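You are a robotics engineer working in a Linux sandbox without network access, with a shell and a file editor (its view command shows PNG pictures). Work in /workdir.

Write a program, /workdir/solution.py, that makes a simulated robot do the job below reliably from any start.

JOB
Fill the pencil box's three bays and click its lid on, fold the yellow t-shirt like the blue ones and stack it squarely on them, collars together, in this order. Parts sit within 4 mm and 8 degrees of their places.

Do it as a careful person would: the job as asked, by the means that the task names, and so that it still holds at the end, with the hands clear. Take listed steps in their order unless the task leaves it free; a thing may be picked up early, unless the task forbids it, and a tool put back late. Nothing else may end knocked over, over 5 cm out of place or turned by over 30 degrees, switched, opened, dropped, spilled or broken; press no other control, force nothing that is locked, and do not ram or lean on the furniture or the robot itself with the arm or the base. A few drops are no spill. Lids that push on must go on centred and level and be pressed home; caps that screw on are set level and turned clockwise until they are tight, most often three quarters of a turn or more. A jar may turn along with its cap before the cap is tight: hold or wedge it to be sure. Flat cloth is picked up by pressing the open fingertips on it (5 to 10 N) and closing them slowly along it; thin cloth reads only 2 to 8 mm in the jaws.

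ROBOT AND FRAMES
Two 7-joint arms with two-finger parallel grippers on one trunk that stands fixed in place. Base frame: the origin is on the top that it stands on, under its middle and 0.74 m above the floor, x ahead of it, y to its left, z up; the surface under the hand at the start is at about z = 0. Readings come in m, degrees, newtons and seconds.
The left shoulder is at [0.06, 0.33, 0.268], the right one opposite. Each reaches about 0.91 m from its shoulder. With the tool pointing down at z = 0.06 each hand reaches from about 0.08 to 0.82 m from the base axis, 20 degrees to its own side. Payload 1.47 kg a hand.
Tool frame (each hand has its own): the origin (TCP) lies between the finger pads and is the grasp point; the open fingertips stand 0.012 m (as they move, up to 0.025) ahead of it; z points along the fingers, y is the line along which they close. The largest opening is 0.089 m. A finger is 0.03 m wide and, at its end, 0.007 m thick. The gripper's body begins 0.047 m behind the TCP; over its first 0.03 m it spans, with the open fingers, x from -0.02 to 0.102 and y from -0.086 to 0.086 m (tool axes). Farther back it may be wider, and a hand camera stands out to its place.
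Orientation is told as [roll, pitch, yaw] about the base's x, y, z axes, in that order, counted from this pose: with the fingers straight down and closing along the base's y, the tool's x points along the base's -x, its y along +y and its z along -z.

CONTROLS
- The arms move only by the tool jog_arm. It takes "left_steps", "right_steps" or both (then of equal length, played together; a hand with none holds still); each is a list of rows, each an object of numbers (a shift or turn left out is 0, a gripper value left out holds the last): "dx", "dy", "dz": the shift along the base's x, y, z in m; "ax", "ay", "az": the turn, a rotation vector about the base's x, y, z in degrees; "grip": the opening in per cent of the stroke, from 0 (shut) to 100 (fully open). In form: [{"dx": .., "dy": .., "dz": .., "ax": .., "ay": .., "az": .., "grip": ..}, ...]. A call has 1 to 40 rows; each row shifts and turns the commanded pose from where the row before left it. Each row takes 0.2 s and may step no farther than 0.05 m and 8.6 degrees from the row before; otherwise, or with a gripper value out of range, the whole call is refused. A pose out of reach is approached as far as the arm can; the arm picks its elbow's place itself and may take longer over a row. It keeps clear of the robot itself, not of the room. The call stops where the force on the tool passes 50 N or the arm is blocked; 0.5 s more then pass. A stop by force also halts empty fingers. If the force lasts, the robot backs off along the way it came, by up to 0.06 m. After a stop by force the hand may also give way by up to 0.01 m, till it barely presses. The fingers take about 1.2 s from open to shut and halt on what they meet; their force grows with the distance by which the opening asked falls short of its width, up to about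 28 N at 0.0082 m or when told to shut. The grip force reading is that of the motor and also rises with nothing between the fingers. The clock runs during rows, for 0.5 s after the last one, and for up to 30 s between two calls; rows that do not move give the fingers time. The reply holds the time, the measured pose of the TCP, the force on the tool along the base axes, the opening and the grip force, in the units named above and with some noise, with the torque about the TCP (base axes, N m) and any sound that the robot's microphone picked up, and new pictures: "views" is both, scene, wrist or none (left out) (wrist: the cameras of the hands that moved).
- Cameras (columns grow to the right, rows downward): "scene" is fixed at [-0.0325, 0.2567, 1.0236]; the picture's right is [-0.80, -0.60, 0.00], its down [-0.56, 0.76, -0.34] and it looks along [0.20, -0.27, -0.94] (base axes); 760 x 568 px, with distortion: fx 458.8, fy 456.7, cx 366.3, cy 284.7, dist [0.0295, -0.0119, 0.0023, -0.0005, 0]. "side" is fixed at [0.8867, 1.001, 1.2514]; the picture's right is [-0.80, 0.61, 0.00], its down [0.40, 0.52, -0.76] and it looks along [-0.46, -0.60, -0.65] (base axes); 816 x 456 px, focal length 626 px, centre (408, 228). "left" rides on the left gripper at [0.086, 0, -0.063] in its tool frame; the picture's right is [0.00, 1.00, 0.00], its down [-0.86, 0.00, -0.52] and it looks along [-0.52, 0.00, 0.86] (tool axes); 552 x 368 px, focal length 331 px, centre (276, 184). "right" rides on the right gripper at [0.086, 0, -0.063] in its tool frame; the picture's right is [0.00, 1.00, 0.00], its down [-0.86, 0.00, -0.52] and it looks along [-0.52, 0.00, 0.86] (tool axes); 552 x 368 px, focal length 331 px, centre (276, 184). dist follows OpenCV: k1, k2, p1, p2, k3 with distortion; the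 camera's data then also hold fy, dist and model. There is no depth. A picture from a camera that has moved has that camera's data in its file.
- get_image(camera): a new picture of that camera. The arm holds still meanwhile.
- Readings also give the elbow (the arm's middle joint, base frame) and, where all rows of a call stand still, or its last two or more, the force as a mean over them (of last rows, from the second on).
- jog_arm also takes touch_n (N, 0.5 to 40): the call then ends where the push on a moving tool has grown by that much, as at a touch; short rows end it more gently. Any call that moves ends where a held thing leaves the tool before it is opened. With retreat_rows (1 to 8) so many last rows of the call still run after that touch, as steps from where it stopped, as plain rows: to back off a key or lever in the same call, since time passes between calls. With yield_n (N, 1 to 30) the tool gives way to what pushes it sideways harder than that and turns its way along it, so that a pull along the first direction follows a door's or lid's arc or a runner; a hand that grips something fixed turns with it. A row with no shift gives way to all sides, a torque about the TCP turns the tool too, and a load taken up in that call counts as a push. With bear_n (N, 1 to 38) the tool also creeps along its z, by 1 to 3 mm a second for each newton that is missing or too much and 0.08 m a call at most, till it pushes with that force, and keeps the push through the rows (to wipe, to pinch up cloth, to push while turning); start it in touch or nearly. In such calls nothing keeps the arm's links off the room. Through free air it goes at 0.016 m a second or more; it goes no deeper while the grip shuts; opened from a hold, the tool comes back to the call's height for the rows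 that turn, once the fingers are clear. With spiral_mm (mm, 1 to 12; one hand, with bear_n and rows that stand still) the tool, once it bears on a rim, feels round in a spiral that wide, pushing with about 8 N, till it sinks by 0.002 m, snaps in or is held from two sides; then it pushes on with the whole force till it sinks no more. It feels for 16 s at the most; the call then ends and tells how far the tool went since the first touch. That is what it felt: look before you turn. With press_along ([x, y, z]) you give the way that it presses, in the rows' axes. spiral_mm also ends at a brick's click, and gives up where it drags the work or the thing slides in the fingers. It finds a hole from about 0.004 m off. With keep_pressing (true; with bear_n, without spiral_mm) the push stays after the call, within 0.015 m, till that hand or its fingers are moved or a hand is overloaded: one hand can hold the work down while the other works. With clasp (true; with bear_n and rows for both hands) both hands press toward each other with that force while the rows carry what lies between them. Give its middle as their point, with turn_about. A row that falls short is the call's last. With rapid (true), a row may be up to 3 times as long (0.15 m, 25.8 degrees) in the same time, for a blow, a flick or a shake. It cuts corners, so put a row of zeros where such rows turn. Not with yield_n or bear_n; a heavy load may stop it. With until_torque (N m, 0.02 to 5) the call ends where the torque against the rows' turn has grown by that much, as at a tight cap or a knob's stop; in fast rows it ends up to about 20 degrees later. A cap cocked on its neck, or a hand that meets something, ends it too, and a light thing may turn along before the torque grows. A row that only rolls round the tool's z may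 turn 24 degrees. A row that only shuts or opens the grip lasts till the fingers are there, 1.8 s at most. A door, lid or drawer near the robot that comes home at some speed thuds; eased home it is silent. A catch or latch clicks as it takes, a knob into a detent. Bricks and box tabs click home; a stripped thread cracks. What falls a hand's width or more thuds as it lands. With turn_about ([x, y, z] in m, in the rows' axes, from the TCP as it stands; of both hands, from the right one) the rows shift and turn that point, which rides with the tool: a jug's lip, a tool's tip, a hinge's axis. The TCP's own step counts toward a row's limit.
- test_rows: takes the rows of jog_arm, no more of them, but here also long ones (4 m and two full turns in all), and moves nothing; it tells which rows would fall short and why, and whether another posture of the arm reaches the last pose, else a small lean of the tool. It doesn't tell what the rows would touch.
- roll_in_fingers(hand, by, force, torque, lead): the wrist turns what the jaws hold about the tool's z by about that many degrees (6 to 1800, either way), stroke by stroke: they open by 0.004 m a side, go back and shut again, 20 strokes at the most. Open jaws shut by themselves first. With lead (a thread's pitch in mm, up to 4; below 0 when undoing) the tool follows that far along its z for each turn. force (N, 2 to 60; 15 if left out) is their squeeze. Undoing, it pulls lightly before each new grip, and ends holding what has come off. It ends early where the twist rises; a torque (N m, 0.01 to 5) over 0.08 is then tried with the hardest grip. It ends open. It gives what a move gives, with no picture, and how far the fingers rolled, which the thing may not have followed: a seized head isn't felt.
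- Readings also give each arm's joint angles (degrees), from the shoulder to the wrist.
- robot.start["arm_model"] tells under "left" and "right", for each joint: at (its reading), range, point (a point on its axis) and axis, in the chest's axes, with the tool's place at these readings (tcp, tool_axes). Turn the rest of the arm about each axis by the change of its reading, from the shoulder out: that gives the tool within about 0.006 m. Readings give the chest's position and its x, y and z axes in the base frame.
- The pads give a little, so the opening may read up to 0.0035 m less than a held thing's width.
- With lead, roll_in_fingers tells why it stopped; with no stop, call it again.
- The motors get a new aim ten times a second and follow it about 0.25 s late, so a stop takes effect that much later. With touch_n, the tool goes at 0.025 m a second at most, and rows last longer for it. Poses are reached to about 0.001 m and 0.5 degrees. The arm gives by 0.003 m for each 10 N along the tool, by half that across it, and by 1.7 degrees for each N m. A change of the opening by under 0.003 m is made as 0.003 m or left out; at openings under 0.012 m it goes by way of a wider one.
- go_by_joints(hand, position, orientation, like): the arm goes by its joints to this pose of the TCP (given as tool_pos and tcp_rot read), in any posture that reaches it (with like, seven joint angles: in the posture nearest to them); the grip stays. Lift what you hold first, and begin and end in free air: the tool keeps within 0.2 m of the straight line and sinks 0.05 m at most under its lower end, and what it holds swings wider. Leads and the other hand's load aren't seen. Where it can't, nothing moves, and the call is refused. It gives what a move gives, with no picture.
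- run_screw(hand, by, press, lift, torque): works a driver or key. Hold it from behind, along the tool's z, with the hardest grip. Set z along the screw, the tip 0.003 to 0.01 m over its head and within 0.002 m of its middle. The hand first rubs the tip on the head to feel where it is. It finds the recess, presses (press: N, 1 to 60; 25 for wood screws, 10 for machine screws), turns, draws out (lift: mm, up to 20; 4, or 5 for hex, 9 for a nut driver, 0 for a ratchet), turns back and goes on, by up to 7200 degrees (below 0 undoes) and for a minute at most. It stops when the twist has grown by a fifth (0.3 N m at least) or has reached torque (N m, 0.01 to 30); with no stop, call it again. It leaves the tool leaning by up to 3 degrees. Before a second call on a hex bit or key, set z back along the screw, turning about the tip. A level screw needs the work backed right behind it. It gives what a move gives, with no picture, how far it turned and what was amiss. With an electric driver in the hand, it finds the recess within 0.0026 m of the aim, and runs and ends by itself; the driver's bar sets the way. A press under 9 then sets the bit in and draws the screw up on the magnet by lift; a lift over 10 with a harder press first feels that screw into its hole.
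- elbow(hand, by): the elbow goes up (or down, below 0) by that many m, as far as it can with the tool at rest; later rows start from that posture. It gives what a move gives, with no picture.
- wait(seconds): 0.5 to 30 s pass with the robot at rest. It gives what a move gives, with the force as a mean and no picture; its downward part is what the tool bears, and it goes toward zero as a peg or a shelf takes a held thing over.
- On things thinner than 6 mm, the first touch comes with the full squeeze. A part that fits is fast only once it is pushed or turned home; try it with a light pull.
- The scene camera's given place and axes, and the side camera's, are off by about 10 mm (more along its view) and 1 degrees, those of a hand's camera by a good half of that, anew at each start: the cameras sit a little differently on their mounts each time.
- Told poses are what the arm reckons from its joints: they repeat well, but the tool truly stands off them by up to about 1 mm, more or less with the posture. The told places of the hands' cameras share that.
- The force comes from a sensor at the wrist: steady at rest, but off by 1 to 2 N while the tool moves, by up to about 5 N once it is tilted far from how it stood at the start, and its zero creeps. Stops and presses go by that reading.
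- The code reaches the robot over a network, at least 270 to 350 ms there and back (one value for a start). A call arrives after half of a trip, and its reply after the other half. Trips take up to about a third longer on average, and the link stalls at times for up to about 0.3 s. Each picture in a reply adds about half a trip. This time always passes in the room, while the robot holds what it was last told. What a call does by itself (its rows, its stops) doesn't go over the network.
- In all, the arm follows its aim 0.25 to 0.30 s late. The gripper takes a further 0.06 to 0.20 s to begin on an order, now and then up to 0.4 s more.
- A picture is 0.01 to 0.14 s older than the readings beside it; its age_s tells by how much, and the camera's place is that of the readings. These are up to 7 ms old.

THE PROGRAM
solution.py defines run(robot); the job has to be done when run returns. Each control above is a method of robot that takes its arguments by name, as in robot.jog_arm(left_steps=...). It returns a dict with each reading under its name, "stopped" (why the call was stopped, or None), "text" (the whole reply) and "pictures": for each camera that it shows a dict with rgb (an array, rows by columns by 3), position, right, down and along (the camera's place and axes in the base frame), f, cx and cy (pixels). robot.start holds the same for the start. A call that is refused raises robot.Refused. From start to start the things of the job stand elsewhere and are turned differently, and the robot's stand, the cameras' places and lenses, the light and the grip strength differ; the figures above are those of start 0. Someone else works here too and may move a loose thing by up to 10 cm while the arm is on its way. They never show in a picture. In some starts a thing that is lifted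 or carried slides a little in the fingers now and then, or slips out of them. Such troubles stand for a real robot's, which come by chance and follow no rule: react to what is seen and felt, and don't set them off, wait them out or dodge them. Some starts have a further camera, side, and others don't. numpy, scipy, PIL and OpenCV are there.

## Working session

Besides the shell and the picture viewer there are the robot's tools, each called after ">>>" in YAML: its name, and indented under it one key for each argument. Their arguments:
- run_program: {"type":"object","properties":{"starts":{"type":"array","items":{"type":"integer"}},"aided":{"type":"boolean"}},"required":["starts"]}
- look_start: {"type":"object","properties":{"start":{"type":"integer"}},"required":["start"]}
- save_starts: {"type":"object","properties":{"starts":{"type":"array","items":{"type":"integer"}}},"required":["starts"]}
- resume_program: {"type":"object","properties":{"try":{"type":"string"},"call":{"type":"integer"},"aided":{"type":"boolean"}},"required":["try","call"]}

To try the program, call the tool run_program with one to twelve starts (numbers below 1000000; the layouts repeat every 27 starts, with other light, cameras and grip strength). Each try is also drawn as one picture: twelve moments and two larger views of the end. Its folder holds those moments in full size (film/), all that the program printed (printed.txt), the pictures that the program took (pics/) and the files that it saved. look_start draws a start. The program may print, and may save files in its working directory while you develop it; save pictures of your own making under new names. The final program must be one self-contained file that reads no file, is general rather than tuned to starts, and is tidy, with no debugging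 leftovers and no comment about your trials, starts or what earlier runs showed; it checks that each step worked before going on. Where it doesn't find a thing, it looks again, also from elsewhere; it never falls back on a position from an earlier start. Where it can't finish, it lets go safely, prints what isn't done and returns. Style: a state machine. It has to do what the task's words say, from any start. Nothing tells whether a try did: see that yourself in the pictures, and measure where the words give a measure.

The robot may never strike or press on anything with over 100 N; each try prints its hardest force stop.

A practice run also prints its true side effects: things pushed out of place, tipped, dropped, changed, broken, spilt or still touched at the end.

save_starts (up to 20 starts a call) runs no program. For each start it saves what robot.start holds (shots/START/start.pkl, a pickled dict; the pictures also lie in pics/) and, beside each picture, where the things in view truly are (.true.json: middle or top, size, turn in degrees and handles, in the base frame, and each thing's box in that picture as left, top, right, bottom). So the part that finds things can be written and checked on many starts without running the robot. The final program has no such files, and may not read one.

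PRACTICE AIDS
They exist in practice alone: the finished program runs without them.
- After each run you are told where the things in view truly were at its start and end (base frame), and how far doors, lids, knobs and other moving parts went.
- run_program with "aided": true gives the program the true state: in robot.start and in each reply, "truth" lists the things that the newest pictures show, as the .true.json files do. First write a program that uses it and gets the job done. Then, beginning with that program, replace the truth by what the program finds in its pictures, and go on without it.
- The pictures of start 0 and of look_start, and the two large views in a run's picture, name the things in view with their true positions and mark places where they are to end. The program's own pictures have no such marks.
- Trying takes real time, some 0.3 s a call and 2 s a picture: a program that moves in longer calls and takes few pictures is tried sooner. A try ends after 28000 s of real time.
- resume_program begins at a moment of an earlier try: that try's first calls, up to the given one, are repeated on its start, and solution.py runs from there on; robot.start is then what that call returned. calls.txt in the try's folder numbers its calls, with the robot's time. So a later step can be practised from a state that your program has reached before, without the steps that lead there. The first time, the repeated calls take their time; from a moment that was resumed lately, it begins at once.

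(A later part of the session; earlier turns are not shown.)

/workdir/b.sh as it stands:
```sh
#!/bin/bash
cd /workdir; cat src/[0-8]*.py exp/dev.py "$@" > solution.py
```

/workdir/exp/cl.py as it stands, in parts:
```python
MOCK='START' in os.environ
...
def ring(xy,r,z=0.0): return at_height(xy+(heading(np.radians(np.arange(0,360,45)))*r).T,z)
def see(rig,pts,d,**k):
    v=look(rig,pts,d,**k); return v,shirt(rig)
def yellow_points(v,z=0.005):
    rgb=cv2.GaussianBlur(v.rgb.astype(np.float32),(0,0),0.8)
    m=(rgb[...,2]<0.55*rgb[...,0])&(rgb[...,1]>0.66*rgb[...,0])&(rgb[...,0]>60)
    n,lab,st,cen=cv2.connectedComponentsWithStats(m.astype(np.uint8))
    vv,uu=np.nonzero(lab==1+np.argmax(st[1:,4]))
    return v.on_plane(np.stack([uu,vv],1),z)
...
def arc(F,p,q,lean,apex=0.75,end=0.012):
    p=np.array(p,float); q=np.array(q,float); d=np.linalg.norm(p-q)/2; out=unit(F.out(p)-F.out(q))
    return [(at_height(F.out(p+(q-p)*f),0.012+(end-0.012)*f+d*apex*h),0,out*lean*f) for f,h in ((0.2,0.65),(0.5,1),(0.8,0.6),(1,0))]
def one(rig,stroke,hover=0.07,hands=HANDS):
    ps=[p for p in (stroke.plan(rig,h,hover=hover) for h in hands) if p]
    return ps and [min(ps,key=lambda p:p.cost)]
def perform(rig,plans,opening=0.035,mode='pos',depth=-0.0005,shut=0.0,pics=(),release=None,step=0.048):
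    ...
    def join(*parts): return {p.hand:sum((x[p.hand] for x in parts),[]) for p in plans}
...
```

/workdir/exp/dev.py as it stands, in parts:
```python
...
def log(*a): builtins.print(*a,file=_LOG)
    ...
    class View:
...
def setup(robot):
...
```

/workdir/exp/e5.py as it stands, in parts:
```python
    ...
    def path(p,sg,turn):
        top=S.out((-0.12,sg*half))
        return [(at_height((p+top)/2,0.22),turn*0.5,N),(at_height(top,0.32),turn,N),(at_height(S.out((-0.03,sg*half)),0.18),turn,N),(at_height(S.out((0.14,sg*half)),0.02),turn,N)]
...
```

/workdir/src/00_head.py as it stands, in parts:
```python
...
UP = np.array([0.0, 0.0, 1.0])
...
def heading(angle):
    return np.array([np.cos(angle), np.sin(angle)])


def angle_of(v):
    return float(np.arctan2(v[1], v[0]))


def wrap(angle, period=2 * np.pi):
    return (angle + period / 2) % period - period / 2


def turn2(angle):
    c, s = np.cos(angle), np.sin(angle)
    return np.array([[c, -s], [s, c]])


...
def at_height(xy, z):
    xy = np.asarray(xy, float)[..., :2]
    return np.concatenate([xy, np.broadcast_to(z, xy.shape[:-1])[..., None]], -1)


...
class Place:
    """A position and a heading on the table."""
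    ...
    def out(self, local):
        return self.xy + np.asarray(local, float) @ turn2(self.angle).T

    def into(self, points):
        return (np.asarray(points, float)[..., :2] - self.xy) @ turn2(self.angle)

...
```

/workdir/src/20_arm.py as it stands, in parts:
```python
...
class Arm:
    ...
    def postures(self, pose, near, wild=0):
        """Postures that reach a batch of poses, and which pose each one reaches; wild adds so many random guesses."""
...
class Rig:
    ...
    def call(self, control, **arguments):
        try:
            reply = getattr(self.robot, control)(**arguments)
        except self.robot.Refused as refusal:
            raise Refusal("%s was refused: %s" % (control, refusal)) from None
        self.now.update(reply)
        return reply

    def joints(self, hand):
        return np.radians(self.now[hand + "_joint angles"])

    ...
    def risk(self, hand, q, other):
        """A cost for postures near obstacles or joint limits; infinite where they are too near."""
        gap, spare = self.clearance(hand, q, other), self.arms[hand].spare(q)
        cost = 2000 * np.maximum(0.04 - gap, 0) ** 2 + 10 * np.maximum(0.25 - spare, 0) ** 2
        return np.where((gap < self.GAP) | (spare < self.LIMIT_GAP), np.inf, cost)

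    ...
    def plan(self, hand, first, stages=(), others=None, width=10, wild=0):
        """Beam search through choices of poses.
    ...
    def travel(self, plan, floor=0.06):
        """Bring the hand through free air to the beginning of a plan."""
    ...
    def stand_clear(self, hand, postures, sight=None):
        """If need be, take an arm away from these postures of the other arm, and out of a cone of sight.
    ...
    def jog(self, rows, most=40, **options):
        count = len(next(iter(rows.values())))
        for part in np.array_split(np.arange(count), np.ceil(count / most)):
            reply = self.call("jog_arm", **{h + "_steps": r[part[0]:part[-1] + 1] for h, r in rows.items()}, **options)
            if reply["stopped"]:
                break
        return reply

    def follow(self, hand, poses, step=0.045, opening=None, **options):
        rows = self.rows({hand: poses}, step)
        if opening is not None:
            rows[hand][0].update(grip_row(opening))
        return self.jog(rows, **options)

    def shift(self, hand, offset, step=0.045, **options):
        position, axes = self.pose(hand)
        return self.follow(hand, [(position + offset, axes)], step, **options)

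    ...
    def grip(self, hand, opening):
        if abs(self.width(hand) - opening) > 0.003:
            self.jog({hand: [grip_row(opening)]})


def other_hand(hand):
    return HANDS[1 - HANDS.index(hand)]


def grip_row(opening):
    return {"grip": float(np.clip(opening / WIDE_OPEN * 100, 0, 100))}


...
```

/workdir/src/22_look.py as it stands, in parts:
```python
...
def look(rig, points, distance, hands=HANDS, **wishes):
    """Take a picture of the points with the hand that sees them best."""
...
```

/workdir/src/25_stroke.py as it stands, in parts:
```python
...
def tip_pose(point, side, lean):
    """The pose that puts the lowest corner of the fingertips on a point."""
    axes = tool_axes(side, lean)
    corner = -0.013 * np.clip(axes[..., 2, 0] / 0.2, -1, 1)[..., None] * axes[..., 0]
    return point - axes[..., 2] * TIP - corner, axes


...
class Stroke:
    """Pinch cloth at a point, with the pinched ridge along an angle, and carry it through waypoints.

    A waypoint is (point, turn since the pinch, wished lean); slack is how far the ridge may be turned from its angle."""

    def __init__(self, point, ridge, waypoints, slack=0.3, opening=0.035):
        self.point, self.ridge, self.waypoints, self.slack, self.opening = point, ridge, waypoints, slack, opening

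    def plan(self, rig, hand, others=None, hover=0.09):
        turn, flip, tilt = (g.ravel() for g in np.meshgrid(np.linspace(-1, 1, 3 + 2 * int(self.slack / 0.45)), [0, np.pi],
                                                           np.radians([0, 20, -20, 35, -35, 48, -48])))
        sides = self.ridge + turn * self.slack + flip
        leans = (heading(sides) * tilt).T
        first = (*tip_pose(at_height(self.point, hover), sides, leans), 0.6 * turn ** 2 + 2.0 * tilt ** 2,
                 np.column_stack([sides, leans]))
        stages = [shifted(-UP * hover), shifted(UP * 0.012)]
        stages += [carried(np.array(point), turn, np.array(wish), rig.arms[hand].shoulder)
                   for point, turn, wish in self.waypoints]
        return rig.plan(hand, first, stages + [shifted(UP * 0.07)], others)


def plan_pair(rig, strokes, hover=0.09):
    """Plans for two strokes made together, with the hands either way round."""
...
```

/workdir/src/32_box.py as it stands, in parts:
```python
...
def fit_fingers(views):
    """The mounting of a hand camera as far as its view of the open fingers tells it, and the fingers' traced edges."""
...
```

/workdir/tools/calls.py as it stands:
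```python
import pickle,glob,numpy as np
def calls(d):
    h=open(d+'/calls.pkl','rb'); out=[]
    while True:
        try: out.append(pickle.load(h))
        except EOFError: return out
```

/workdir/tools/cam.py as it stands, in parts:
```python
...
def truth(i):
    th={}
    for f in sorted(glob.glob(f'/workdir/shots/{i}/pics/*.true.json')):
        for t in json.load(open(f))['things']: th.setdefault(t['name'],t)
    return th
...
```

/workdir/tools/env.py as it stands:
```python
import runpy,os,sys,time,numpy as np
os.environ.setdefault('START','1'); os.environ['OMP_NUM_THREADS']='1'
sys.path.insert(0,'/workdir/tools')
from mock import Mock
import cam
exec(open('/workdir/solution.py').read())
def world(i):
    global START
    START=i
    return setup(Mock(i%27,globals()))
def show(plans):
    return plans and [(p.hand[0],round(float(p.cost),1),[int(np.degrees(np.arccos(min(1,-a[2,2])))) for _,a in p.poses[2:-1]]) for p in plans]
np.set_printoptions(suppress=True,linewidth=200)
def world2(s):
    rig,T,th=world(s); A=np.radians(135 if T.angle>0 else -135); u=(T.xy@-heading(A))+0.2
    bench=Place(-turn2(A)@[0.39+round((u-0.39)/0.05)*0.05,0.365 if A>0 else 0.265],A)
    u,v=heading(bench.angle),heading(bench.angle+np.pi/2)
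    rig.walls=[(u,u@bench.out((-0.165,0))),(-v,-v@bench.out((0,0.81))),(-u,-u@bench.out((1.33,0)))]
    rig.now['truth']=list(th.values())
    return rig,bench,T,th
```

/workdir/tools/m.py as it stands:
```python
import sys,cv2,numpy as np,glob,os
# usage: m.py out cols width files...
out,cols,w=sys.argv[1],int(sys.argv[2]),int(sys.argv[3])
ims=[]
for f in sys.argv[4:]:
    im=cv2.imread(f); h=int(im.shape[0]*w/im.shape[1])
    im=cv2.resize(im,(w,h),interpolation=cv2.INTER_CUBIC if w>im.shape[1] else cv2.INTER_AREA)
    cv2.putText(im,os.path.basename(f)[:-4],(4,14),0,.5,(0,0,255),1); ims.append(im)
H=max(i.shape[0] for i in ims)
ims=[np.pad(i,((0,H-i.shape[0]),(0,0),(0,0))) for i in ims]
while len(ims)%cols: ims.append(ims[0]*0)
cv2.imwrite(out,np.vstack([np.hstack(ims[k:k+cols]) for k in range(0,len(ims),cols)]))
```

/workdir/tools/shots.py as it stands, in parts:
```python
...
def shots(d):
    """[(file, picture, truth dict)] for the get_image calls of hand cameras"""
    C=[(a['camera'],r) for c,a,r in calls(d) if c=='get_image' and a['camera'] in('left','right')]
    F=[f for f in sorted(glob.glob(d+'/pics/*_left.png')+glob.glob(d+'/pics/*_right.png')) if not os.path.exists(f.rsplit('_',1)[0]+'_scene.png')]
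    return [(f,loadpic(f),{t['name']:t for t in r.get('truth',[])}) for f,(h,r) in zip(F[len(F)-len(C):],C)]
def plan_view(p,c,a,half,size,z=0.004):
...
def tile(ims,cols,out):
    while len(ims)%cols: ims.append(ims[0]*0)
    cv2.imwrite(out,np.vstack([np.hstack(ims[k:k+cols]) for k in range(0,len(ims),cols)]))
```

View /workdir/view/a.png

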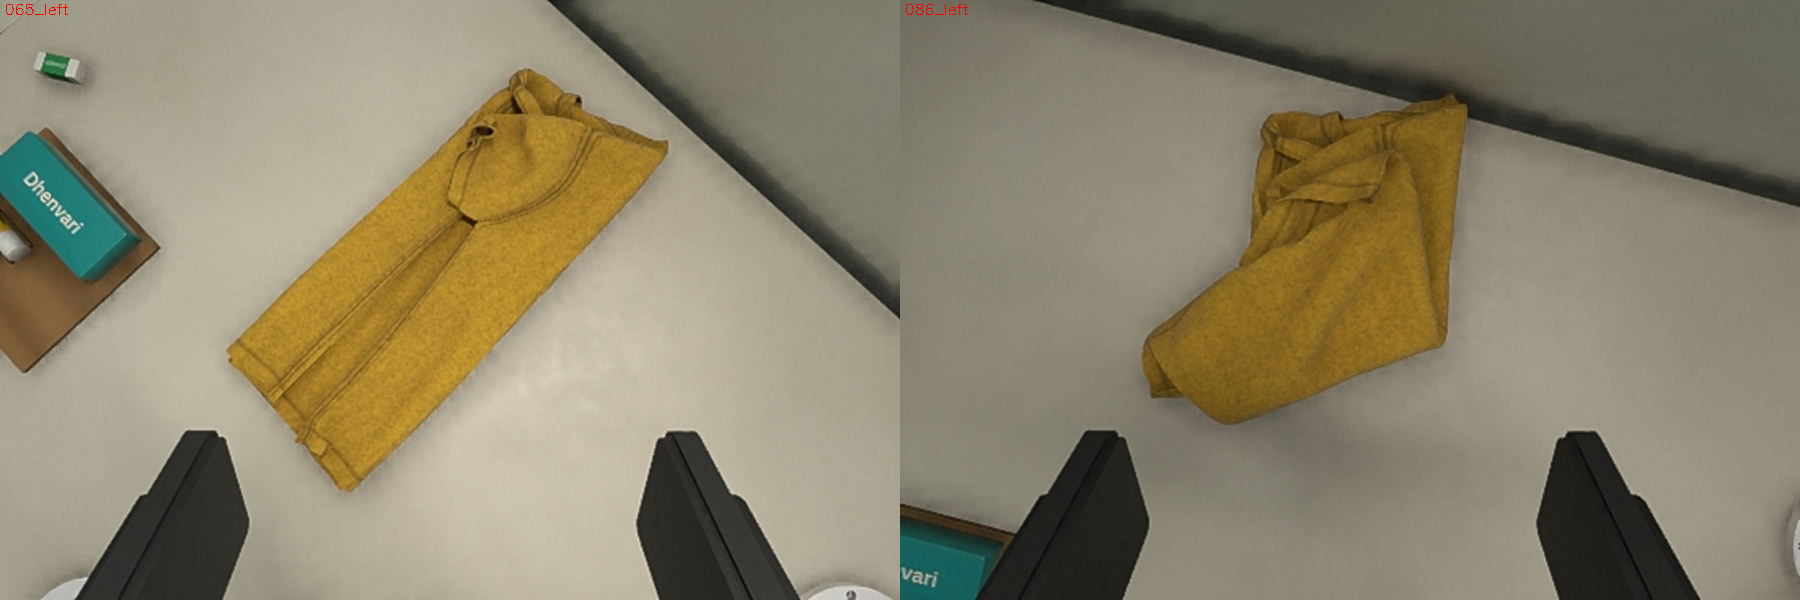

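```bash
cd /workdir && cat > exp/e6.py <<'E'
HF='across'; TR='edge'
@guarded
def run(robot):
    rig,T,th=setup(robot)
    S=Place(T.out((0.3,0.27)),T.angle+np.pi/2)
    v,s=see(rig,at_height(S.out([(x,y) for x in(-.23,.23) for y in(-.12,.12)]),0),0.45,hands=['left'])
    if not MOCK:
        rig.mountings['left']=fit_fingers([v])[0]; v=View(v.picture,rig.mountings['left'])
    F=Place(S.out((-0.2,0)),S.angle)
    P=F.into(yellow_points(v,0.008)) if not MOCK else np.array([[0,-.08],[0,.08],[.41,-.08],[.41,.08]])
    hem=[P[np.argmax(P@[-1,sg])] for sg in (1,-1)]; top=[P[np.argmax(P@[1,sg])] for sg in (1,-1)]; log(hem,top)
    st=[]
    for sg,h,t in zip((1,-1),hem,top):
        if HF=='across': p=t-(0.022,sg*0.014); q=(h[0]+0.022,p[1]); st.append(Stroke(F.out(p),F.angle+np.pi/2,arc(F,p,q,0.7,0.6,0.02),0.3))
        else: p=t-(0.02,sg*0.016); q=(h[0]+0.02,p[1]); st.append(Stroke(F.out(p),F.angle,arc(F,p,q,0.9,0.6,0.02),0.3))
    perform(rig,plan_pair(rig,st),0.035,'bear',0.002)
    c=F.out((0.11,0))
    v,s=see(rig,ring(c,0.17),0.36,hands=['left'])
    G=Place(c,F.angle)  # x toward the fold
    P=G.into(yellow_points(v,0.012)) if not MOCK else np.array([[-.11,-.08],[.11,.08]])
    lo,hi=np.percentile(P,[0.5,99.5],axis=0); G=Place(G.out((lo+hi)/2),G.angle); log('packet',hi-lo); h=(hi-lo)[0]/2
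    way=[(at_height(G.out((h+x,0)),z),0,heading(G.angle)*l) for x,z,l in ((-0.02,0.05,-0.3),(0.03,0.08,-0.6),(0.1,0.08,-0.3),(0.14,0.02,-0.3))]
    p=one(rig,Stroke(G.out((h-0.017,0)),G.angle+np.pi/2,way,0.0),hands=['right'])
    look(rig,ring(G.out((h+0.03,0)),0.16),0.42,['left'],slant=heading(G.angle+np.pi/2+0.3)*1.3)
    rig.travel(p[0]); p=p[0]; rig.grip('right',0.05)
    rig.follow('right',[(p.poses[1][0]+UP*d,p.poses[1][1]) for d in (0.03,0.015,0.008)])
    rig.call('get_image',camera='left')
    d=-heading(G.angle)*0.02/3
    rig.jog({'right':[{},{}]+[dict(dx=d[0],dy=d[1],**grip_row(o)) for o in (0.035,0.02,0)]},bear_n=7,press_along=[0,0,-1])
    rig.call('get_image',camera='left')
    for k in (3,4,5,6):
        rig.follow('right',[p.poses[k]],0.03); rig.call('get_image',camera='left')
    rig.grip('right',0.05); rig.follow('right',[p.poses[-1]]); rig.call('get_image',camera='left')
    see(rig,ring(G.out((0.14,0)),0.17),0.36,hands=['left'])
E
./b.sh exp/cl.py exp/e6.py && python3 tools/mock.py 26 | grep -v '#' | cut -c1-200
```

```text
===== 26
    shirt {'centre': [0.208, 0.117, 0.032], 'top_z': 0.111, 'own_corners': [[0.156, 0.177, 0.001], [0.207, 0.125, 0.001], [0.159, 0.018, 0.001], [0.236, 0.207, 0.001]], 'lies_open': 0.2, 'neck': [0.24
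[array([0.  , 0.08]), array([ 0.  , -0.08])] [array([0.41, 0.08]), array([ 0.41, -0.08])]
plans [('r', 5.3, [48, 20, 20, 32, 20]), ('l', 11.1, [34, 58, 58, 58, 39])] bear
   posture off 0.0
   posture off 0.0
    shirt {'centre': [0.208, 0.117, 0.032], 'top_z': 0.111, 'own_corners': [[0.156, 0.177, 0.001], [0.207, 0.125, 0.001], [0.159, 0.018, 0.001], [0.236, 0.207, 0.001]], 'lies_open': 0.2, 'neck': [0.24
packet [0.2178 0.1584]
    shirt {'centre': [0.208, 0.117, 0.032], 'top_z': 0.111, 'own_corners': [[0.156, 0.177, 0.001], [0.207, 0.125, 0.001], [0.159, 0.018, 0.001], [0.236, 0.207, 0.001]], 'lies_open': 0.2, 'neck': [0.24
```

```bash
cd /workdir && python3 - <<'E'
s=open('src/25_stroke.py').read()
s=s.replace('''    A waypoint is (point, turn since the pinch, wished lean); slack is how far the ridge may be turned from its angle."""

    def __init__(self, point, ridge, waypoints, slack=0.3, opening=0.035):
        self.point, self.ridge, self.waypoints, self.slack, self.opening = point, ridge, waypoints, slack, opening
''','''    A waypoint is (point, turn since the pinch, wished lean); slack is how far the ridge may be turned from its angle,
    and lean is wished all the way, on top of the waypoints' own."""

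    def __init__(self, point, ridge, waypoints, slack=0.3, lean=(0.0, 0.0)):
        self.point, self.ridge, self.waypoints, self.slack, self.lean = point, ridge, waypoints, slack, np.array(lean)
''')
s=s.replace("0.6 * turn ** 2 + 2.0 * tilt ** 2,\n                 np.column_stack([sides, leans]))","\n                 0.6 * turn ** 2 + 2.0 * ((leans - self.lean) ** 2).sum(1), np.column_stack([sides, leans]))").replace("sides, leans), \n","sides, leans),\n")
s=s.replace("turn, np.array(wish), rig","turn, wish + self.lean, rig")
open('src/25_stroke.py','w').write(s)
s=open('exp/e6.py').read()
s=s.replace("0.6,0.02),0.3))","0.6,0.02),0.3,heading(F.angle-sg*np.pi/2)*0.35))")
open('exp/e6.py','w').write(s)
E
./b.sh exp/cl.py exp/e6.py && python3 tools/mock.py 26 | grep -v '#' | cut -c1-200 | grep -v shirt
```

```text
===== 26
[array([0.  , 0.08]), array([ 0.  , -0.08])] [array([0.41, 0.08]), array([ 0.41, -0.08])]
plans [('r', 4.2, [48, 21, 28, 37, 37]), ('l', 6.6, [34, 34, 34, 34, 34])] bear
   posture off 0.0
   posture off 0.0
packet [0.2178 0.1584]
```

```bash
cd /workdir && python3 - <<'E'
s=open('exp/e6.py').read()
s=s.replace('''    v,s=see(rig,at_height(S.out([(x,y) for x in(-.23''','''    if SLIDE:
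        p=one(rig,Stroke(S.out((-0.15,0)),S.angle,[(at_height(S.out((-0.23,0)),0.01),0,N)],0.0),hands=['right'])[0]
        rig.stand_clear('left',p.postures); rig.travel(p); rig.grip('right',0.088)
        rig.follow('right',[(p.poses[1][0]+UP*d,p.poses[1][1]) for d in (0.015,0.0,-0.005)])
        d=-heading(S.angle)*0.02
        rig.jog({'right':[{},{}]+[dict(dx=d[0],dy=d[1])]*4},bear_n=4,press_along=[0,0,-1]); rig.shift('right',UP*0.09)
    S=Place(S.out((-0.08,0)),S.angle)
    v,s=see(rig,at_height(S.out([(x,y) for x in(-.23''').replace("HF='across'","SLIDE=1; HF='across'")
open('exp/e6.py','w').write(s)
E
./b.sh exp/cl.py exp/e6.py && python3 tools/mock.py 26 | grep -v '#' | cut -c1-200 | grep -v shirt
```

```text
===== 26
[array([0.  , 0.08]), array([ 0.  , -0.08])] [array([0.41, 0.08]), array([ 0.41, -0.08])]
plans [('r', 0.6, [20, 21, 28, 28, 0]), ('l', 3.7, [34, 34, 34, 34, 34])] bear
   posture off 0.0
   posture off 0.0
packet [0.2178 0.1584]
```

>>> resume_program:
  try: "008_start26"
  call: 44
  aided: true

```text
start 26: the program ran to its end; ended at 276 s after 73 calls; force stops 0; side effects: none; picture: runs/013_start26/film.png
truly, at the start (base frame, m): pencil box middle [0.293, 0.501, 0.007], turned -150.0 degrees; flat highlighter middle [0.204, 0.523, 0.008], turned 40.0 degrees; small glue stick middle [0.438, 0.446, 0.016], turned -135.0 degrees; school eraser middle [0.6, 0.401, 0.008], turned 77.0 degrees; pencil box lid middle [0.456, 0.378, 0.019], turned -135.0 degrees; yellow t-shirt middle [0.208, 0.117, 0.032], its own corners (two of the hem, then the upper outer ends) [[0.156, 0.177, 0.001], [0.207, 0.125, 0.001], [0.159, 0.018, 0.001], [0.236, 0.207, 0.001]], the middle of its top edge [0.24, 0.036, 0.005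], 20% lying open
truly, at the end (base frame, m): pencil box middle [0.293, 0.501, 0.007], turned -150.0 degrees; flat highlighter middle [0.204, 0.523, 0.008], turned 40.0 degrees; small glue stick middle [0.438, 0.446, 0.016], turned -135.0 degrees; school eraser middle [0.6, 0.401, 0.008], turned 77.0 degrees; pencil box lid middle [0.456, 0.378, 0.019], turned -135.0 degrees; yellow t-shirt middle [0.383, 0.032, 0.014], its own corners (two of the hem, then the upper outer ends) [[0.311, 0.118, 0.01], [0.276, 0.074, 0.017], [0.418, 0.078, 0.018], [0.375, 0.045, 0.015]], the middle of its top edge [0.3, 0.059, 0.012], 26% lying open; school things board middle [0.421, 0.414, 0.006], turned -135.0 degrees; folded t-shirt middle [-0.188, -0.07, 0.037], turned -134.0 degrees; folded t-shirt middle [-0.178, -0.074, 0.016], turned -136.0 degrees
```

```bash
cd /workdir; grep -v go_by runs/013_start26/log.txt | cut -c1-200; rm -f view/a.png; python3 tools/m.py view/a.png 3 600 $(ls runs/013_start26/pics/*.png | tail -9)
```

```text
  #7 jog_arm real 1.8 (20) t=160.1  ('r', [0.2936, 0.1163, 0.0943], [0.4, 0.4, -0.1], 0.0883)  
  #8 jog_arm real 6.1 (26) t=161.8  ('r', [0.2936, 0.1165, 0.0187], [0.1, -0.1, 0.7], 0.0883)  
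  #9 jog_arm real 19.0 (45) t=163.9  ('r', [0.2375, 0.1729, 0.0172], [1.3, -0.7, 3.3], 0.0888)  
  #10 jog_arm real 9.6 (55) t=165.1  ('r', [0.2357, 0.1724, 0.1049], [0.6, 0.0, -0.4], 0.0883)  
  #16 jog_arm real 1.0 (70) t=177.4  ('l', [0.2224, 0.0666, 0.3927], [1.3, 1.2, 0.5], 0.0883)  
  #17 get_image real 1.2 (72) t=None   
    shirt {'centre': [0.367, 0.061, 0.008], 'top_z': 0.036, 'own_corners': [[0.229, 0.237, 0.01], [0.188, 0.201, 0.018], [0.479, 0.035, 0.02], [0.432, -0.01, 0.009]], 'lies_open': 0.49, 'neck': [0.492
[array([-0.00087062,  0.08761048]), array([-0.00757176, -0.0816926 ])] [array([0.39636088, 0.07946765]), array([ 0.43367689, -0.0690635 ])]
plans [('r', 0.4, [20, 21, 28, 28, 39]), ('l', 4.8, [34, 39, 39, 39, 39])] bear
  #25 jog_arm real 2.0 (88) t=187.2  ('r', [-0.2458, -0.2861, 0.2445], [0.2, 0.1, 0.3], 0.0883)  
  #26 jog_arm real 4.9 (93) t=191.1  ('r', [-0.1078, -0.1935, 0.3504], [-1.2, 0.9, 0.9], 0.0883)  
   posture off 2.0
   posture off 1.0
  #32 jog_arm real 2.2 (110) t=203.8  ('l', [0.5148, -0.0079, 0.1172], [-0.6, -0.4, -0.4], 0.0344) ('r', [0.4563, -0.1188, 0.1178], [0.4, 0.2, -0.2], 0.0352)  
  #33 jog_arm real 6.9 (117) t=205.5  ('l', [0.5144, -0.008, 0.0326], [-0.7, -0.6, 1.4], 0.0344) ('r', [0.4571, -0.1187, 0.0319], [0.0, -0.3, 3.0], 0.0355)  
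  #34 jog_arm real 70.2 (187) t=213.0  ('l', [0.5151, -0.0082, 0.0319], [-1.4, 0.2, 5.6], 0.0035) ('r', [0.458, -0.1177, 0.0322], [0.7, 0.5, 6.6], 0.0056)  
  #35 jog_arm real 33.9 (221) t=216.7  ('l', [0.2529, 0.2492, 0.0409], [0.5, 0.2, -0.3], 0.0035) ('r', [0.1632, 0.1618, 0.043], [0.4, -0.4, 1.3], 0.0019)  
  #36 jog_arm real 18.5 (239) t=218.8  ('l', [0.2556, 0.248, 0.1149], [0.6, 0.3, -0.3], 0.0347) ('r', [0.1643, 0.1616, 0.1159], [0.3, 0.3, 0.5], 0.0352)  
  #44 jog_arm real 1.8 (268) t=235.9  ('l', [0.31, 0.1729, 0.3066], [0.9, 0.4, -0.1], 0.0888)  
  #45 get_image real 1.1 (269) t=None   
    shirt {'centre': [0.273, 0.157, 0.014], 'top_z': 0.05, 'own_corners': [[0.214, 0.249, 0.01], [0.175, 0.21, 0.017], [0.313, 0.196, 0.017], [0.266, 0.171, 0.015]], 'lies_open': 0.25, 'neck': [0.198,
packet [0.21025667 0.17673136]
  #47 jog_arm real 1.2 (272) t=239.5  ('l', [0.4362, 0.304, 0.2047], [0.7, 0.1, 0.2], 0.0888)  
  #48 get_image real 1.1 (274) t=None   
  #54 jog_arm real 1.2 (288) t=252.5  ('r', [0.3253, 0.0978, 0.094], [0.7, -0.3, -0.6], 0.0499)  
  #55 jog_arm real 6.1 (294) t=254.0  ('r', [0.3244, 0.0977, 0.0326], [0.3, -0.4, 1.2], 0.0504)  
  #56 get_image real 4.8 (299) t=None   
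  #57 jog_arm real 28.9 (328) t=257.1  ('r', [0.311, 0.1144, 0.0331], [0.2, -0.1, 8.0], 0.0109)  
  #58 get_image real 6.3 (334) t=None   
  #59 jog_arm real 23.7 (358) t=259.0  ('r', [0.327, 0.0926, 0.0683], [0.3, 0.1, -0.8], 0.0072)  
  #60 get_image real 3.6 (362) t=None   
  #61 jog_arm real 15.6 (377) t=260.9  ('r', [0.3654, 0.0598, 0.1026], [0.5, 0.0, -1.0], 0.0072)  
  #62 get_image real 4.3 (382) t=None   
  #63 jog_arm real 15.8 (397) t=262.8  ('r', [0.4128, 0.0098, 0.1027], [0.5, 0.0, -1.3], 0.0072)  
  #64 get_image real 4.0 (401) t=None   
  #65 jog_arm real 20.7 (422) t=264.8  ('r', [0.4404, -0.0189, 0.0423], [0.5, -0.2, -0.9], 0.0072)  
  #66 get_image real 5.4 (428) t=None   
  #67 jog_arm real 15.9 (443) t=267.2  ('r', [0.441, -0.0188, 0.0433], [0.5, 0.0, -0.6], 0.0496)  
  #68 jog_arm real 5.8 (449) t=268.4  ('r', [0.4409, -0.0183, 0.1127], [0.8, -0.1, -0.4], 0.0496)  
  #69 get_image real 2.4 (452) t=None   
  #72 jog_arm real 1.8 (459) t=275.2  ('l', [0.3922, 0.1027, 0.307], [0.6, 0.2, 0.1], 0.0888)  
  #73 get_image real 0.9 (460) t=None   
    shirt {'centre': [0.383, 0.032, 0.014], 'top_z': 0.048, 'own_corners': [[0.311, 0.118, 0.01], [0.276, 0.074, 0.017], [0.418, 0.078, 0.018], [0.375, 0.045, 0.015]], 'lies_open': 0.26, 'neck': [0.3,
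```

View /workdir/view/a.png

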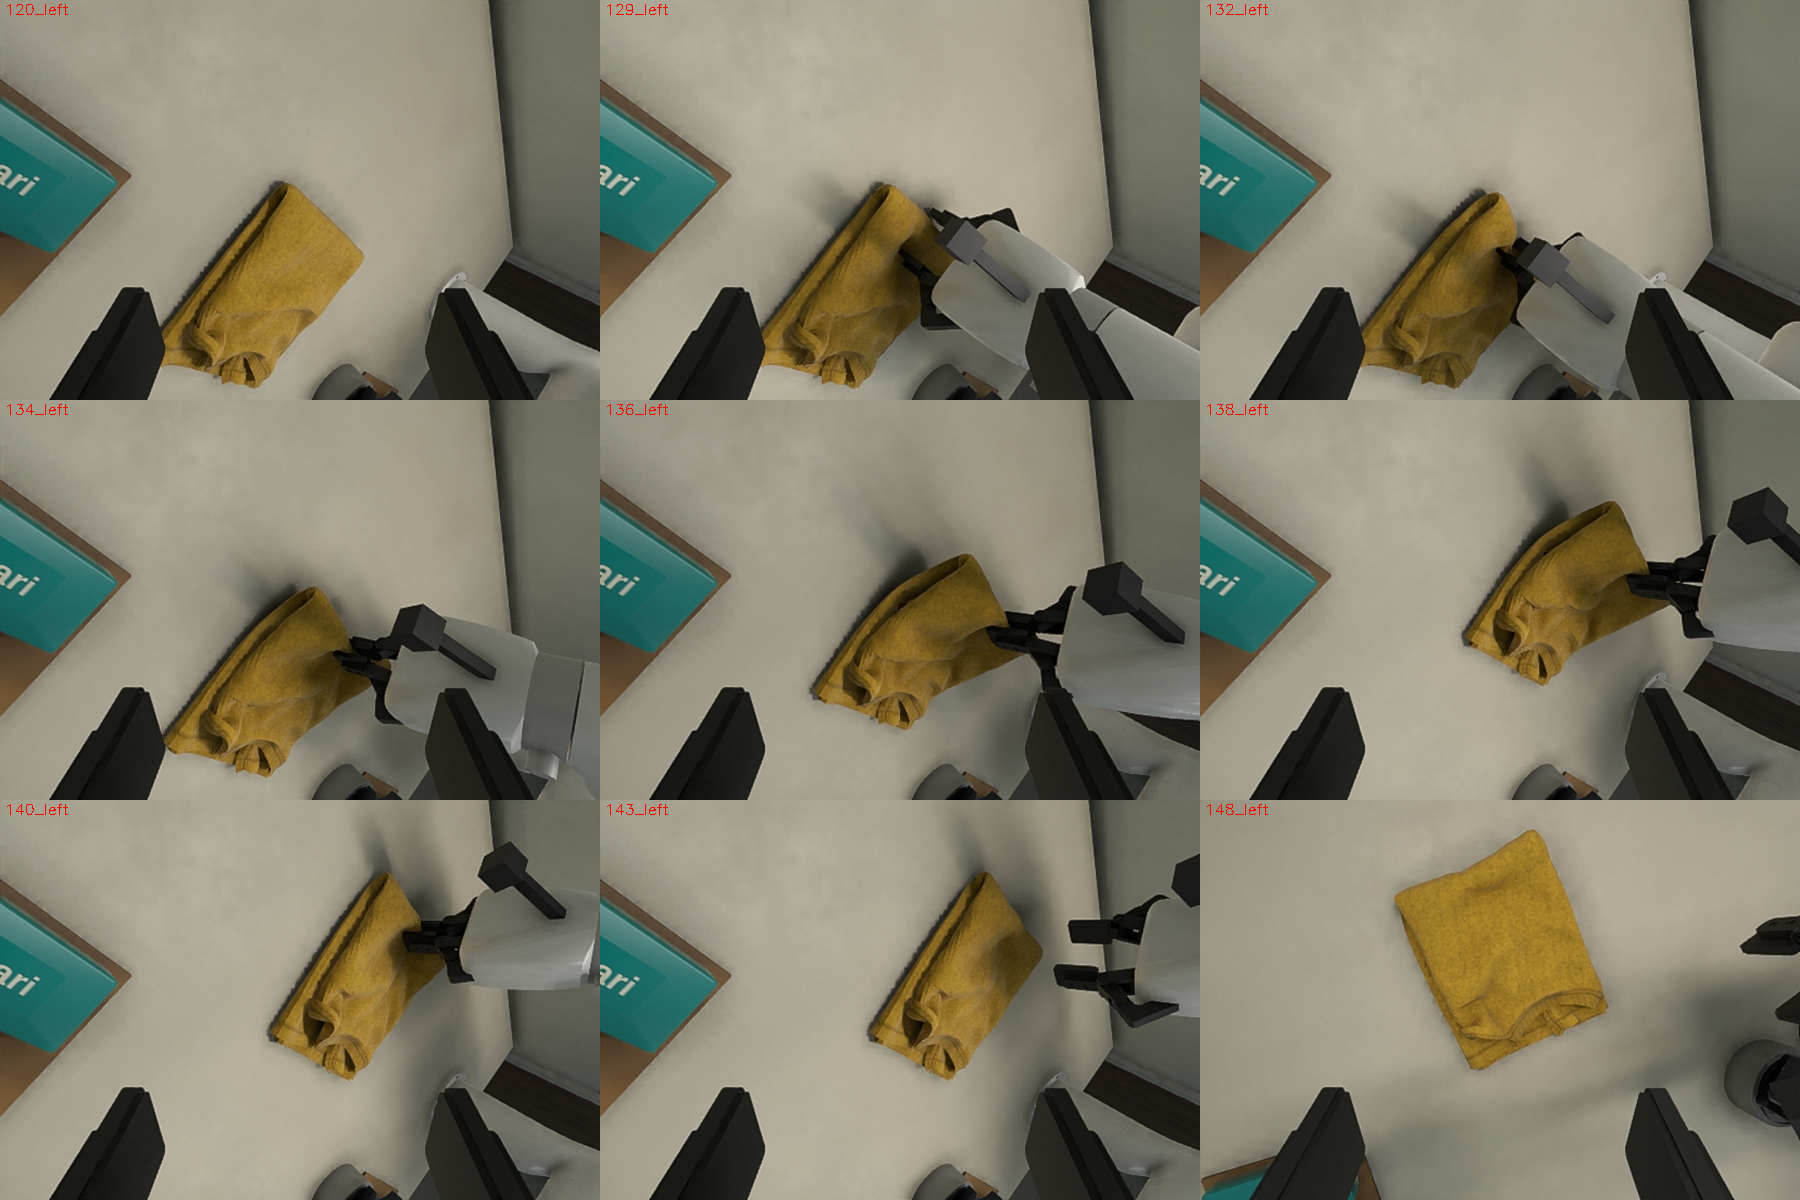

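```bash
cd /workdir && rm -f view/a.png; python3 - <<'E'
import sys; sys.path.insert(0,'tools')
from shots import *
S=shots('runs/013_start26')
ims=[]
for k in (0,1,len(S)-1):
    f,p,t=S[k]; s=t['yellow t-shirt']; print(s)
    im,px=plan_view(p,np.array(s['centre'][:2]),np.radians(-135),0.23 if k==0 else 0.15,560,0.015); ims.append(im)
    for c in s['own_corners']+[s['neck']]: cv2.circle(im,px(c),4,(0,0,255),1)
tile(ims,3,'view/a.png')
E
```

```text
{'name': 'yellow t-shirt', 'centre': [0.367, 0.061, 0.008], 'corners': [[0.267, 0.277, 0.002], [0.142, 0.16, 0.008], [0.464, -0.142, 0.01], [0.536, -0.065, 0.007]], 'top_z': 0.036, 'own_corners': [[0.229, 0.237, 0.01], [0.188, 0.201, 0.018], [0.479, 0.035, 0.02], [0.432, -0.01, 0.009]], 'lies_open': 0.49, 'neck': [0.492, -0.099, 0.002]}
{'name': 'yellow t-shirt', 'centre': [0.273, 0.157, 0.014], 'corners': [[0.25, 0.291, 0.002], [0.13, 0.166, 0.005], [0.286, 0.028, 0.023], [0.396, 0.159, 0.01]], 'top_z': 0.05, 'own_corners': [[0.214, 0.249, 0.01], [0.175, 0.21, 0.017], [0.313, 0.196, 0.017], [0.266, 0.171, 0.015]], 'lies_open': 0.25, 'neck': [0.198, 0.194, 0.014]}
{'name': 'yellow t-shirt', 'centre': [0.383, 0.032, 0.014], 'corners': [[0.342, 0.165, 0.002], [0.238, 0.025, 0.003], [0.418, -0.089, 0.021], [0.504, 0.044, 0.017]], 'top_z': 0.048, 'own_corners': [[0.311, 0.118, 0.01], [0.276, 0.074, 0.017], [0.418, 0.078, 0.018], [0.375, 0.045, 0.015]], 'lies_open': 0.26, 'neck': [0.3, 0.059, 0.012]}
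```

View /workdir/view/a.png

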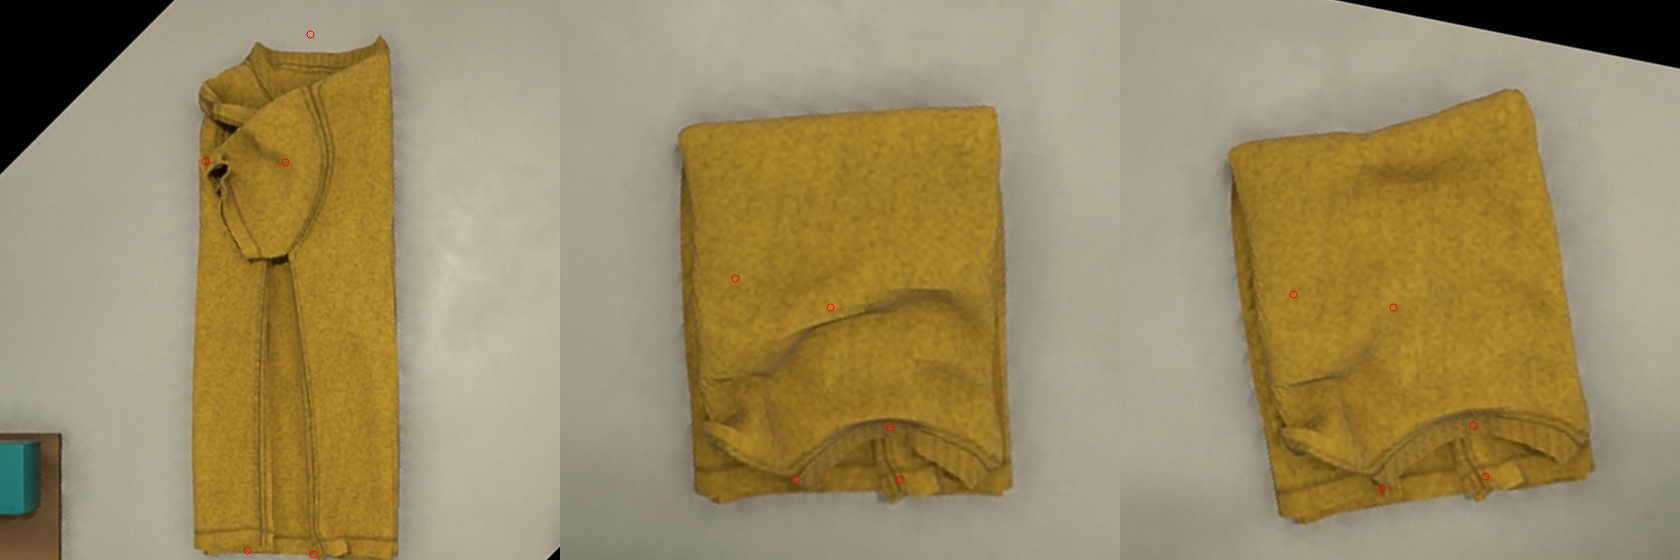

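```bash
cd /workdir && cat > /tmp/r.py <<'E'
exec(open('/workdir/tools/env.py').read())
for s,hand,us in ((1,'right',np.arange(0.45,1.06,0.05)),(1,'left',np.arange(0.2,1.16,0.05))):
    rig,B,T,th=world2(s)
    print(hand,'   ',' '.join('%4.2f'%u for u in us))
    for v in np.arange(0.78,0.17,-0.05):
        row=[]
        for u in us:
            best='   .'
            for tilt in (0,15,25,35,45,55):
                sides,dirs=(g.ravel() for g in np.meshgrid(np.radians(np.arange(0,360,90))+B.angle,np.radians(np.arange(0,360,45 if tilt else 360))+B.angle))
                pose=tip_pose(at_height(B.out((u,v)),0),sides,heading(dirs).T*np.radians(tilt))
                q,w=rig.arms[hand].postures(pose,rig.joints(hand))
                if len(q) and (rig.risk(hand,q,None)<1.0).any(): best='%4d'%tilt; break
            row.append(best)
        print('%.2f     '%v,' '.join(row))
print()
for s in range(27):
    rig,B,T,th=world2(s)
    P=[t for t in cam.truth(s).values() if 'folded' in t['name']]
    print(s,B.into(np.zeros(2)).round(2),'heap',B.into(np.array(th['yellow t-shirt']['centre'])).round(2),int(np.degrees(wrap(angle_of(np.subtract(*th['yellow t-shirt']['own_corners'][2:]))-B.angle))),'box',B.into(np.array(th['pencil box']['centre'])).round(2),[(B.into(np.array(t['centre'])).round(3),round(np.degrees(wrap(np.radians(t['yaw'])-B.angle)))) for t in P])
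E
time python3 /tmp/r.py
```

```text
right     0.45 0.50 0.55 0.60 0.65 0.70 0.75 0.80 0.85 0.90 0.95 1.00 1.05
0.78        55   55   55   55   55   55   55   55    .    .    .    .    .
0.73        15   15   15   15   15   15   15   15   25   25    .    .    .
0.68         0    0    0    0    0    0    0    0   15   25   35    .    .
0.63         0    0    0    0    0    0    0    0   15   25   35    .    .
0.58         0    0    0    0    0    0    0    0   15   15   35    .    .
0.53        15    0    0    0    0    0    0    0   15   15   35    .    .
0.48        35   35    0    0    0    0    0    0   15   25   35    .    .
0.43         .   35   15    0    0    0    0    0   15   25   45    .    .
0.38         .   35   15   15    0    0    0   15   15   25   45    .    .
0.33         .   25   15   15   15   15   15   15   25   35    .    .    .
0.28        15   15    0    0    0    0   15   25   35   45    .    .    .
0.23         0   15   15   15   15   25   25   35   45   45    .    .    .
0.18        15   15    .    .   35   25   35   55   45    .    .    .    .
left     0.20 0.25 0.30 0.35 0.40 0.45 0.50 0.55 0.60 0.65 0.70 0.75 0.80 0.85 0.90 0.95 1.00 1.05 1.10 1.15
0.78         .   55   55    .    .    .    .   55   55   55   55   55   55   55   55   55   55   55    .    .
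0.73         .   35   25   15   25   15   15   15   15   15   15   15   15   15   15   15   15   25   35   45
0.68        35   25    0   15    0    0    0    0    0    0    0    0    0    0    0    0   15   15   25   35
0.63        35   15    0    0    0    0    0    0    0    0    0    0    0    0    0    0    0    0   15   25
0.58         .   15    0   15    0    0    0    0    0    0    0    0    0    0    0    0    0    0    0   15
0.53         .   15    0   15   15   15    0    0    0    0    0    0    0    0    0    0    0    0    0    0
0.48        25   15   15   15   35   35   35    0    0    0    0    0    0    0    0    0    0    0    0    0
0.43        15    0   15    .    .    .   35   15    0    0    0    0    0    0    0    0    0    0    0    0
0.38         0    0   45    .    .    .   35   15    0    0    0    0    0    0    0    0    0    0    0    0
0.33         0   15   35    .    .    .   15    0    0    0    0    0    0    0    0    0    0    0    0    0
0.28         0    0   35   55    .    .   15   15   15   15    0    0    0    0    0    0    0    0    0    0
0.23         0    0    0   15   15   15   15   25   25   15   15   15    0    0    0    0    0    0    0    0
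0.18         0    0    0    0   15   15   25    .    .   35   25   15    0    0    0    0    0    0    0    0

0 [0.49 0.36] heap [0.57 0.26] 30 box [0.23 0.14] []
1 [0.39 0.36] heap [0.56 0.3 ] 19 box [0.25 0.09] []
2 [0.39 0.36] heap [0.56 0.28] 27 box [0.23 0.08] []
3 [0.49 0.36] heap [0.55 0.24] 22 box [0.21 0.08] []
4 [0.39 0.36] heap [0.55 0.27] 27 box [0.25 0.09] []
5 [0.44 0.36] heap [0.59 0.31] 15 box [0.21 0.13] []
6 [0.44 0.36] heap [0.55 0.26] 21 box [0.24 0.11] []
7 [0.39 0.36] heap [0.58 0.33] 12 box [0.18 0.11] []
8 [0.49 0.36] heap [0.57 0.21] 24 box [0.23 0.1 ] []
9 [0.49 0.36] heap [0.57 0.22] 27 box [0.22 0.07] []
10 [0.39 0.36] heap [0.6  0.31] 11 box [0.23 0.11] []
11 [0.49 0.36] heap [0.55 0.25] 27 box [0.18 0.1 ] []
12 [0.69 0.26] heap [0.57 0.34] 13 box [0.17 0.11] []
13 [0.69 0.26] heap [0.55 0.31] 18 box [0.23 0.08] []
14 [0.49 0.36] heap [0.56 0.23] 22 box [0.19 0.09] []
15 [0.39 0.36] heap [0.59 0.31] 12 box [0.23 0.13] []
16 [0.49 0.36] heap [0.57 0.22] 30 box [0.17 0.14] []
17 [0.69 0.26] heap [0.57 0.33] 35 box [0.25 0.1 ] []
18 [0.39 0.36] heap [0.56 0.29] 32 box [0.18 0.09] []
19 [0.39 0.36] heap [0.55 0.34] 7 box [0.25 0.1 ] []
20 [0.39 0.36] heap [0.55 0.32] 15 box [0.2  0.13] []
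21 [0.39 0.36] heap [0.55 0.3 ] 14 box [0.18 0.1 ] []
22 [0.39 0.36] heap [0.57 0.31] 36 box [0.24 0.13] []
23 [0.39 0.36] heap [0.55 0.29] 18 box [0.23 0.09] []
24 [0.39 0.36] heap [0.53 0.3 ] 14 box [0.25 0.08] []
25 [0.39 0.36] heap [0.56 0.32] 22 box [0.24 0.12] []
26 [0.79 0.27] heap [0.56 0.33] 22 box [0.23 0.12] []
real	0m18.654s
user	0m18.180s
sys	0m0.177s
```

```bash
cd /workdir && cat > exp/e7.py <<'E'
@guarded
def run(robot):
    rig,T,th=setup(robot); A=np.radians(-135); B=Place(-turn2(A)@[0.79,0.265],A)
    c=np.array([0.273,0.157])
    v,s=see(rig,ring(c,0.17),0.36,hands=['left'])
    G=Place(c,A+np.pi/2)
    P=G.into(yellow_points(v,0.012)) if not MOCK else np.array([[-.11,-.08],[.11,.08]])
    lo,hi=np.percentile(P,[0.5,99.5],axis=0); G=Place(G.out((lo+hi)/2),G.angle); log('packet',hi-lo); h=(hi-lo)[0]/2
    way=[(at_height(B.out((u,v)),z),np.radians(a-90),heading(A+np.radians(a))*l) for u,v,z,a,l in ((0.49,0.44,0.08,90,-0.3),(0.53,0.5,0.17,50,0),(0.7,0.52,0.17,-15,0),(0.885,0.40,0.18,-35,0),(0.973,0.32,0.21,-75,0),(0.973,0.25,0.19,-90,-0.2),(0.973,0.14,0.11,-90,-0.4),(0.973,0.095,0.065,-90,-0.4))]
    p=one(rig,Stroke(G.out((h-0.017,0)),G.angle+np.pi/2,way,0.0))[0]; hand=p.hand; log(hand,p.cost)
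    rig.stand_clear(other_hand(hand),p.postures)
    rig.travel(p); rig.grip(hand,0.05)
    rig.follow(hand,[(p.poses[1][0]+UP*d,p.poses[1][1]) for d in (0.03,0.015,0.008)])
    d=-heading(G.angle)*0.02/3
    rig.jog({hand:[{},{}]+[dict(dx=d[0],dy=d[1],**grip_row(o)) for o in (0.035,0.02,0)]},bear_n=7,press_along=[0,0,-1])
    for a,b in ((3,6),(6,8),(8,11)):
        rig.follow(hand,p.poses[a:b],0.04,most=16); rig.call('get_image',camera='side'); rig.call('get_image',camera=hand)
    rig.grip(hand,0.04); rig.follow(hand,[p.poses[-1]])
    see(rig,ring(B.out((0.973,0.18)),0.17,0.05),0.33)
    rig.call('get_image',camera='side')
    rig.walls=[]
    pose=tip_pose(at_height(B.out((0.6,0.77)),0.2)[None],np.array([A+np.pi/2]),heading(A+np.pi/2)[None]*1.2)
    p=rig.plan('left',(*pose,np.zeros(1),np.zeros(1))); rig.travel(p); rig.grip('left',0)
    rig.shift('left',at_height(heading(A+np.pi/2)*0.12,0),0.005,touch_n=3); q,R=rig.pose('left'); log('WALL',B.into(q+R[:,2]*0.025))
E
./b.sh exp/cl.py exp/e7.py && python3 tools/mock.py 26 | grep -v '#' | cut -c1-200 | grep -v shirt; sed -n 86,91p runs/013_start26/calls.txt
```

```text
===== 26
packet [0.2178 0.1584]
right 1.7647591777773621
WALL [0.59992819 0.89556441]
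86 239.8 s get_image
87 243.2 s go_by_joints
88 244.9 s go_by_joints
89 246.9 s go_by_joints
90 249.1 s go_by_joints
91 251.3 s go_by_joints
```

>>> resume_program:
  try: "013_start26"
  call: 86
  aided: true

```text
start 26: the program ran to its end; ended at 244 s after 3 calls; force stops 0; side effects: none; picture: runs/014_start26/film.png
truly, at the start (base frame, m): pencil box middle [0.293, 0.501, 0.007], turned -150.0 degrees; flat highlighter middle [0.204, 0.523, 0.008], turned 40.0 degrees; small glue stick middle [0.438, 0.446, 0.016], turned -135.0 degrees; school eraser middle [0.6, 0.401, 0.008], turned 77.0 degrees; pencil box lid middle [0.456, 0.378, 0.019], turned -135.0 degrees; yellow t-shirt middle [0.208, 0.117, 0.032], its own corners (two of the hem, then the upper outer ends) [[0.156, 0.177, 0.001], [0.207, 0.125, 0.001], [0.159, 0.018, 0.001], [0.236, 0.207, 0.001]], the middle of its top edge [0.24, 0.036, 0.005], 20% lying open
truly, at the end (base frame, m): pencil box middle [0.293, 0.501, 0.007], turned -150.0 degrees; flat highlighter middle [0.204, 0.523, 0.008], turned 40.0 degrees; small glue stick middle [0.438, 0.446, 0.016], turned -135.0 degrees; school eraser middle [0.6, 0.401, 0.008], turned 77.0 degrees; pencil box lid middle [0.456, 0.378, 0.019], turned -135.0 degrees; yellow t-shirt middle [0.274, 0.159, 0.014], its own corners (two of the hem, then the upper outer ends) [[0.212, 0.25, 0.01], [0.174, 0.21, 0.017], [0.314, 0.198, 0.016], [0.267, 0.17, 0.016]], the middle of its top edge [0.198, 0.2, 0.016], 25% lying open; folded t-shirt middle [-0.188, -0.07, 0.037], turned -134.0 degrees; folded t-shirt middle [-0.178, -0.074, 0.016], turned -136.0 degrees; shirt board middle [-0.181, -0.07, 0.003],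 turned -135.0 degrees; school things board middle [0.421, 0.414, 0.006], turned -135.0 degrees
```

```bash
cd /workdir; grep -v go_by runs/014_start26/log.txt | cut -c1-220; rm -f view/a.png; python3 tools/m.py view/a.png 3 600 $(ls runs/014_start26/pics/*.png | tail -9)
```

```text
  #2 jog_arm real 1.6 (239) t=243.0  ('l', [0.315, 0.1264, 0.3069], [-0.1, -0.2, -0.1], 0.0888)  
  #3 get_image real 0.9 (240) t=None   
    shirt {'centre': [0.274, 0.159, 0.014], 'top_z': 0.05, 'own_corners': [[0.212, 0.25, 0.01], [0.174, 0.21, 0.017], [0.314, 0.198, 0.016], [0.267, 0.17, 0.016]], 'lies_open': 0.25, 'neck': [0.198, 0.2, 0.016]}
packet [0.2057727  0.17438203]
Traceback (most recent call last):
  File "solution.py", line 1449, in run
    try: f(robot)
         ~^^^^^^^
  File "solution.py", line 1462, in run
    p=one(rig,Stroke(G.out((h-0.017,0)),G.angle+np.pi/2,way,0.0))[0]; hand=p.hand; log(hand,p.cost)
      ~~~~~~~~~~~~~~~~~~~~~~~~~~~~~~~~~~~~~~~~~~~~~~~~~~~~~~~~~~~^^^
IndexError: list index out of range
```

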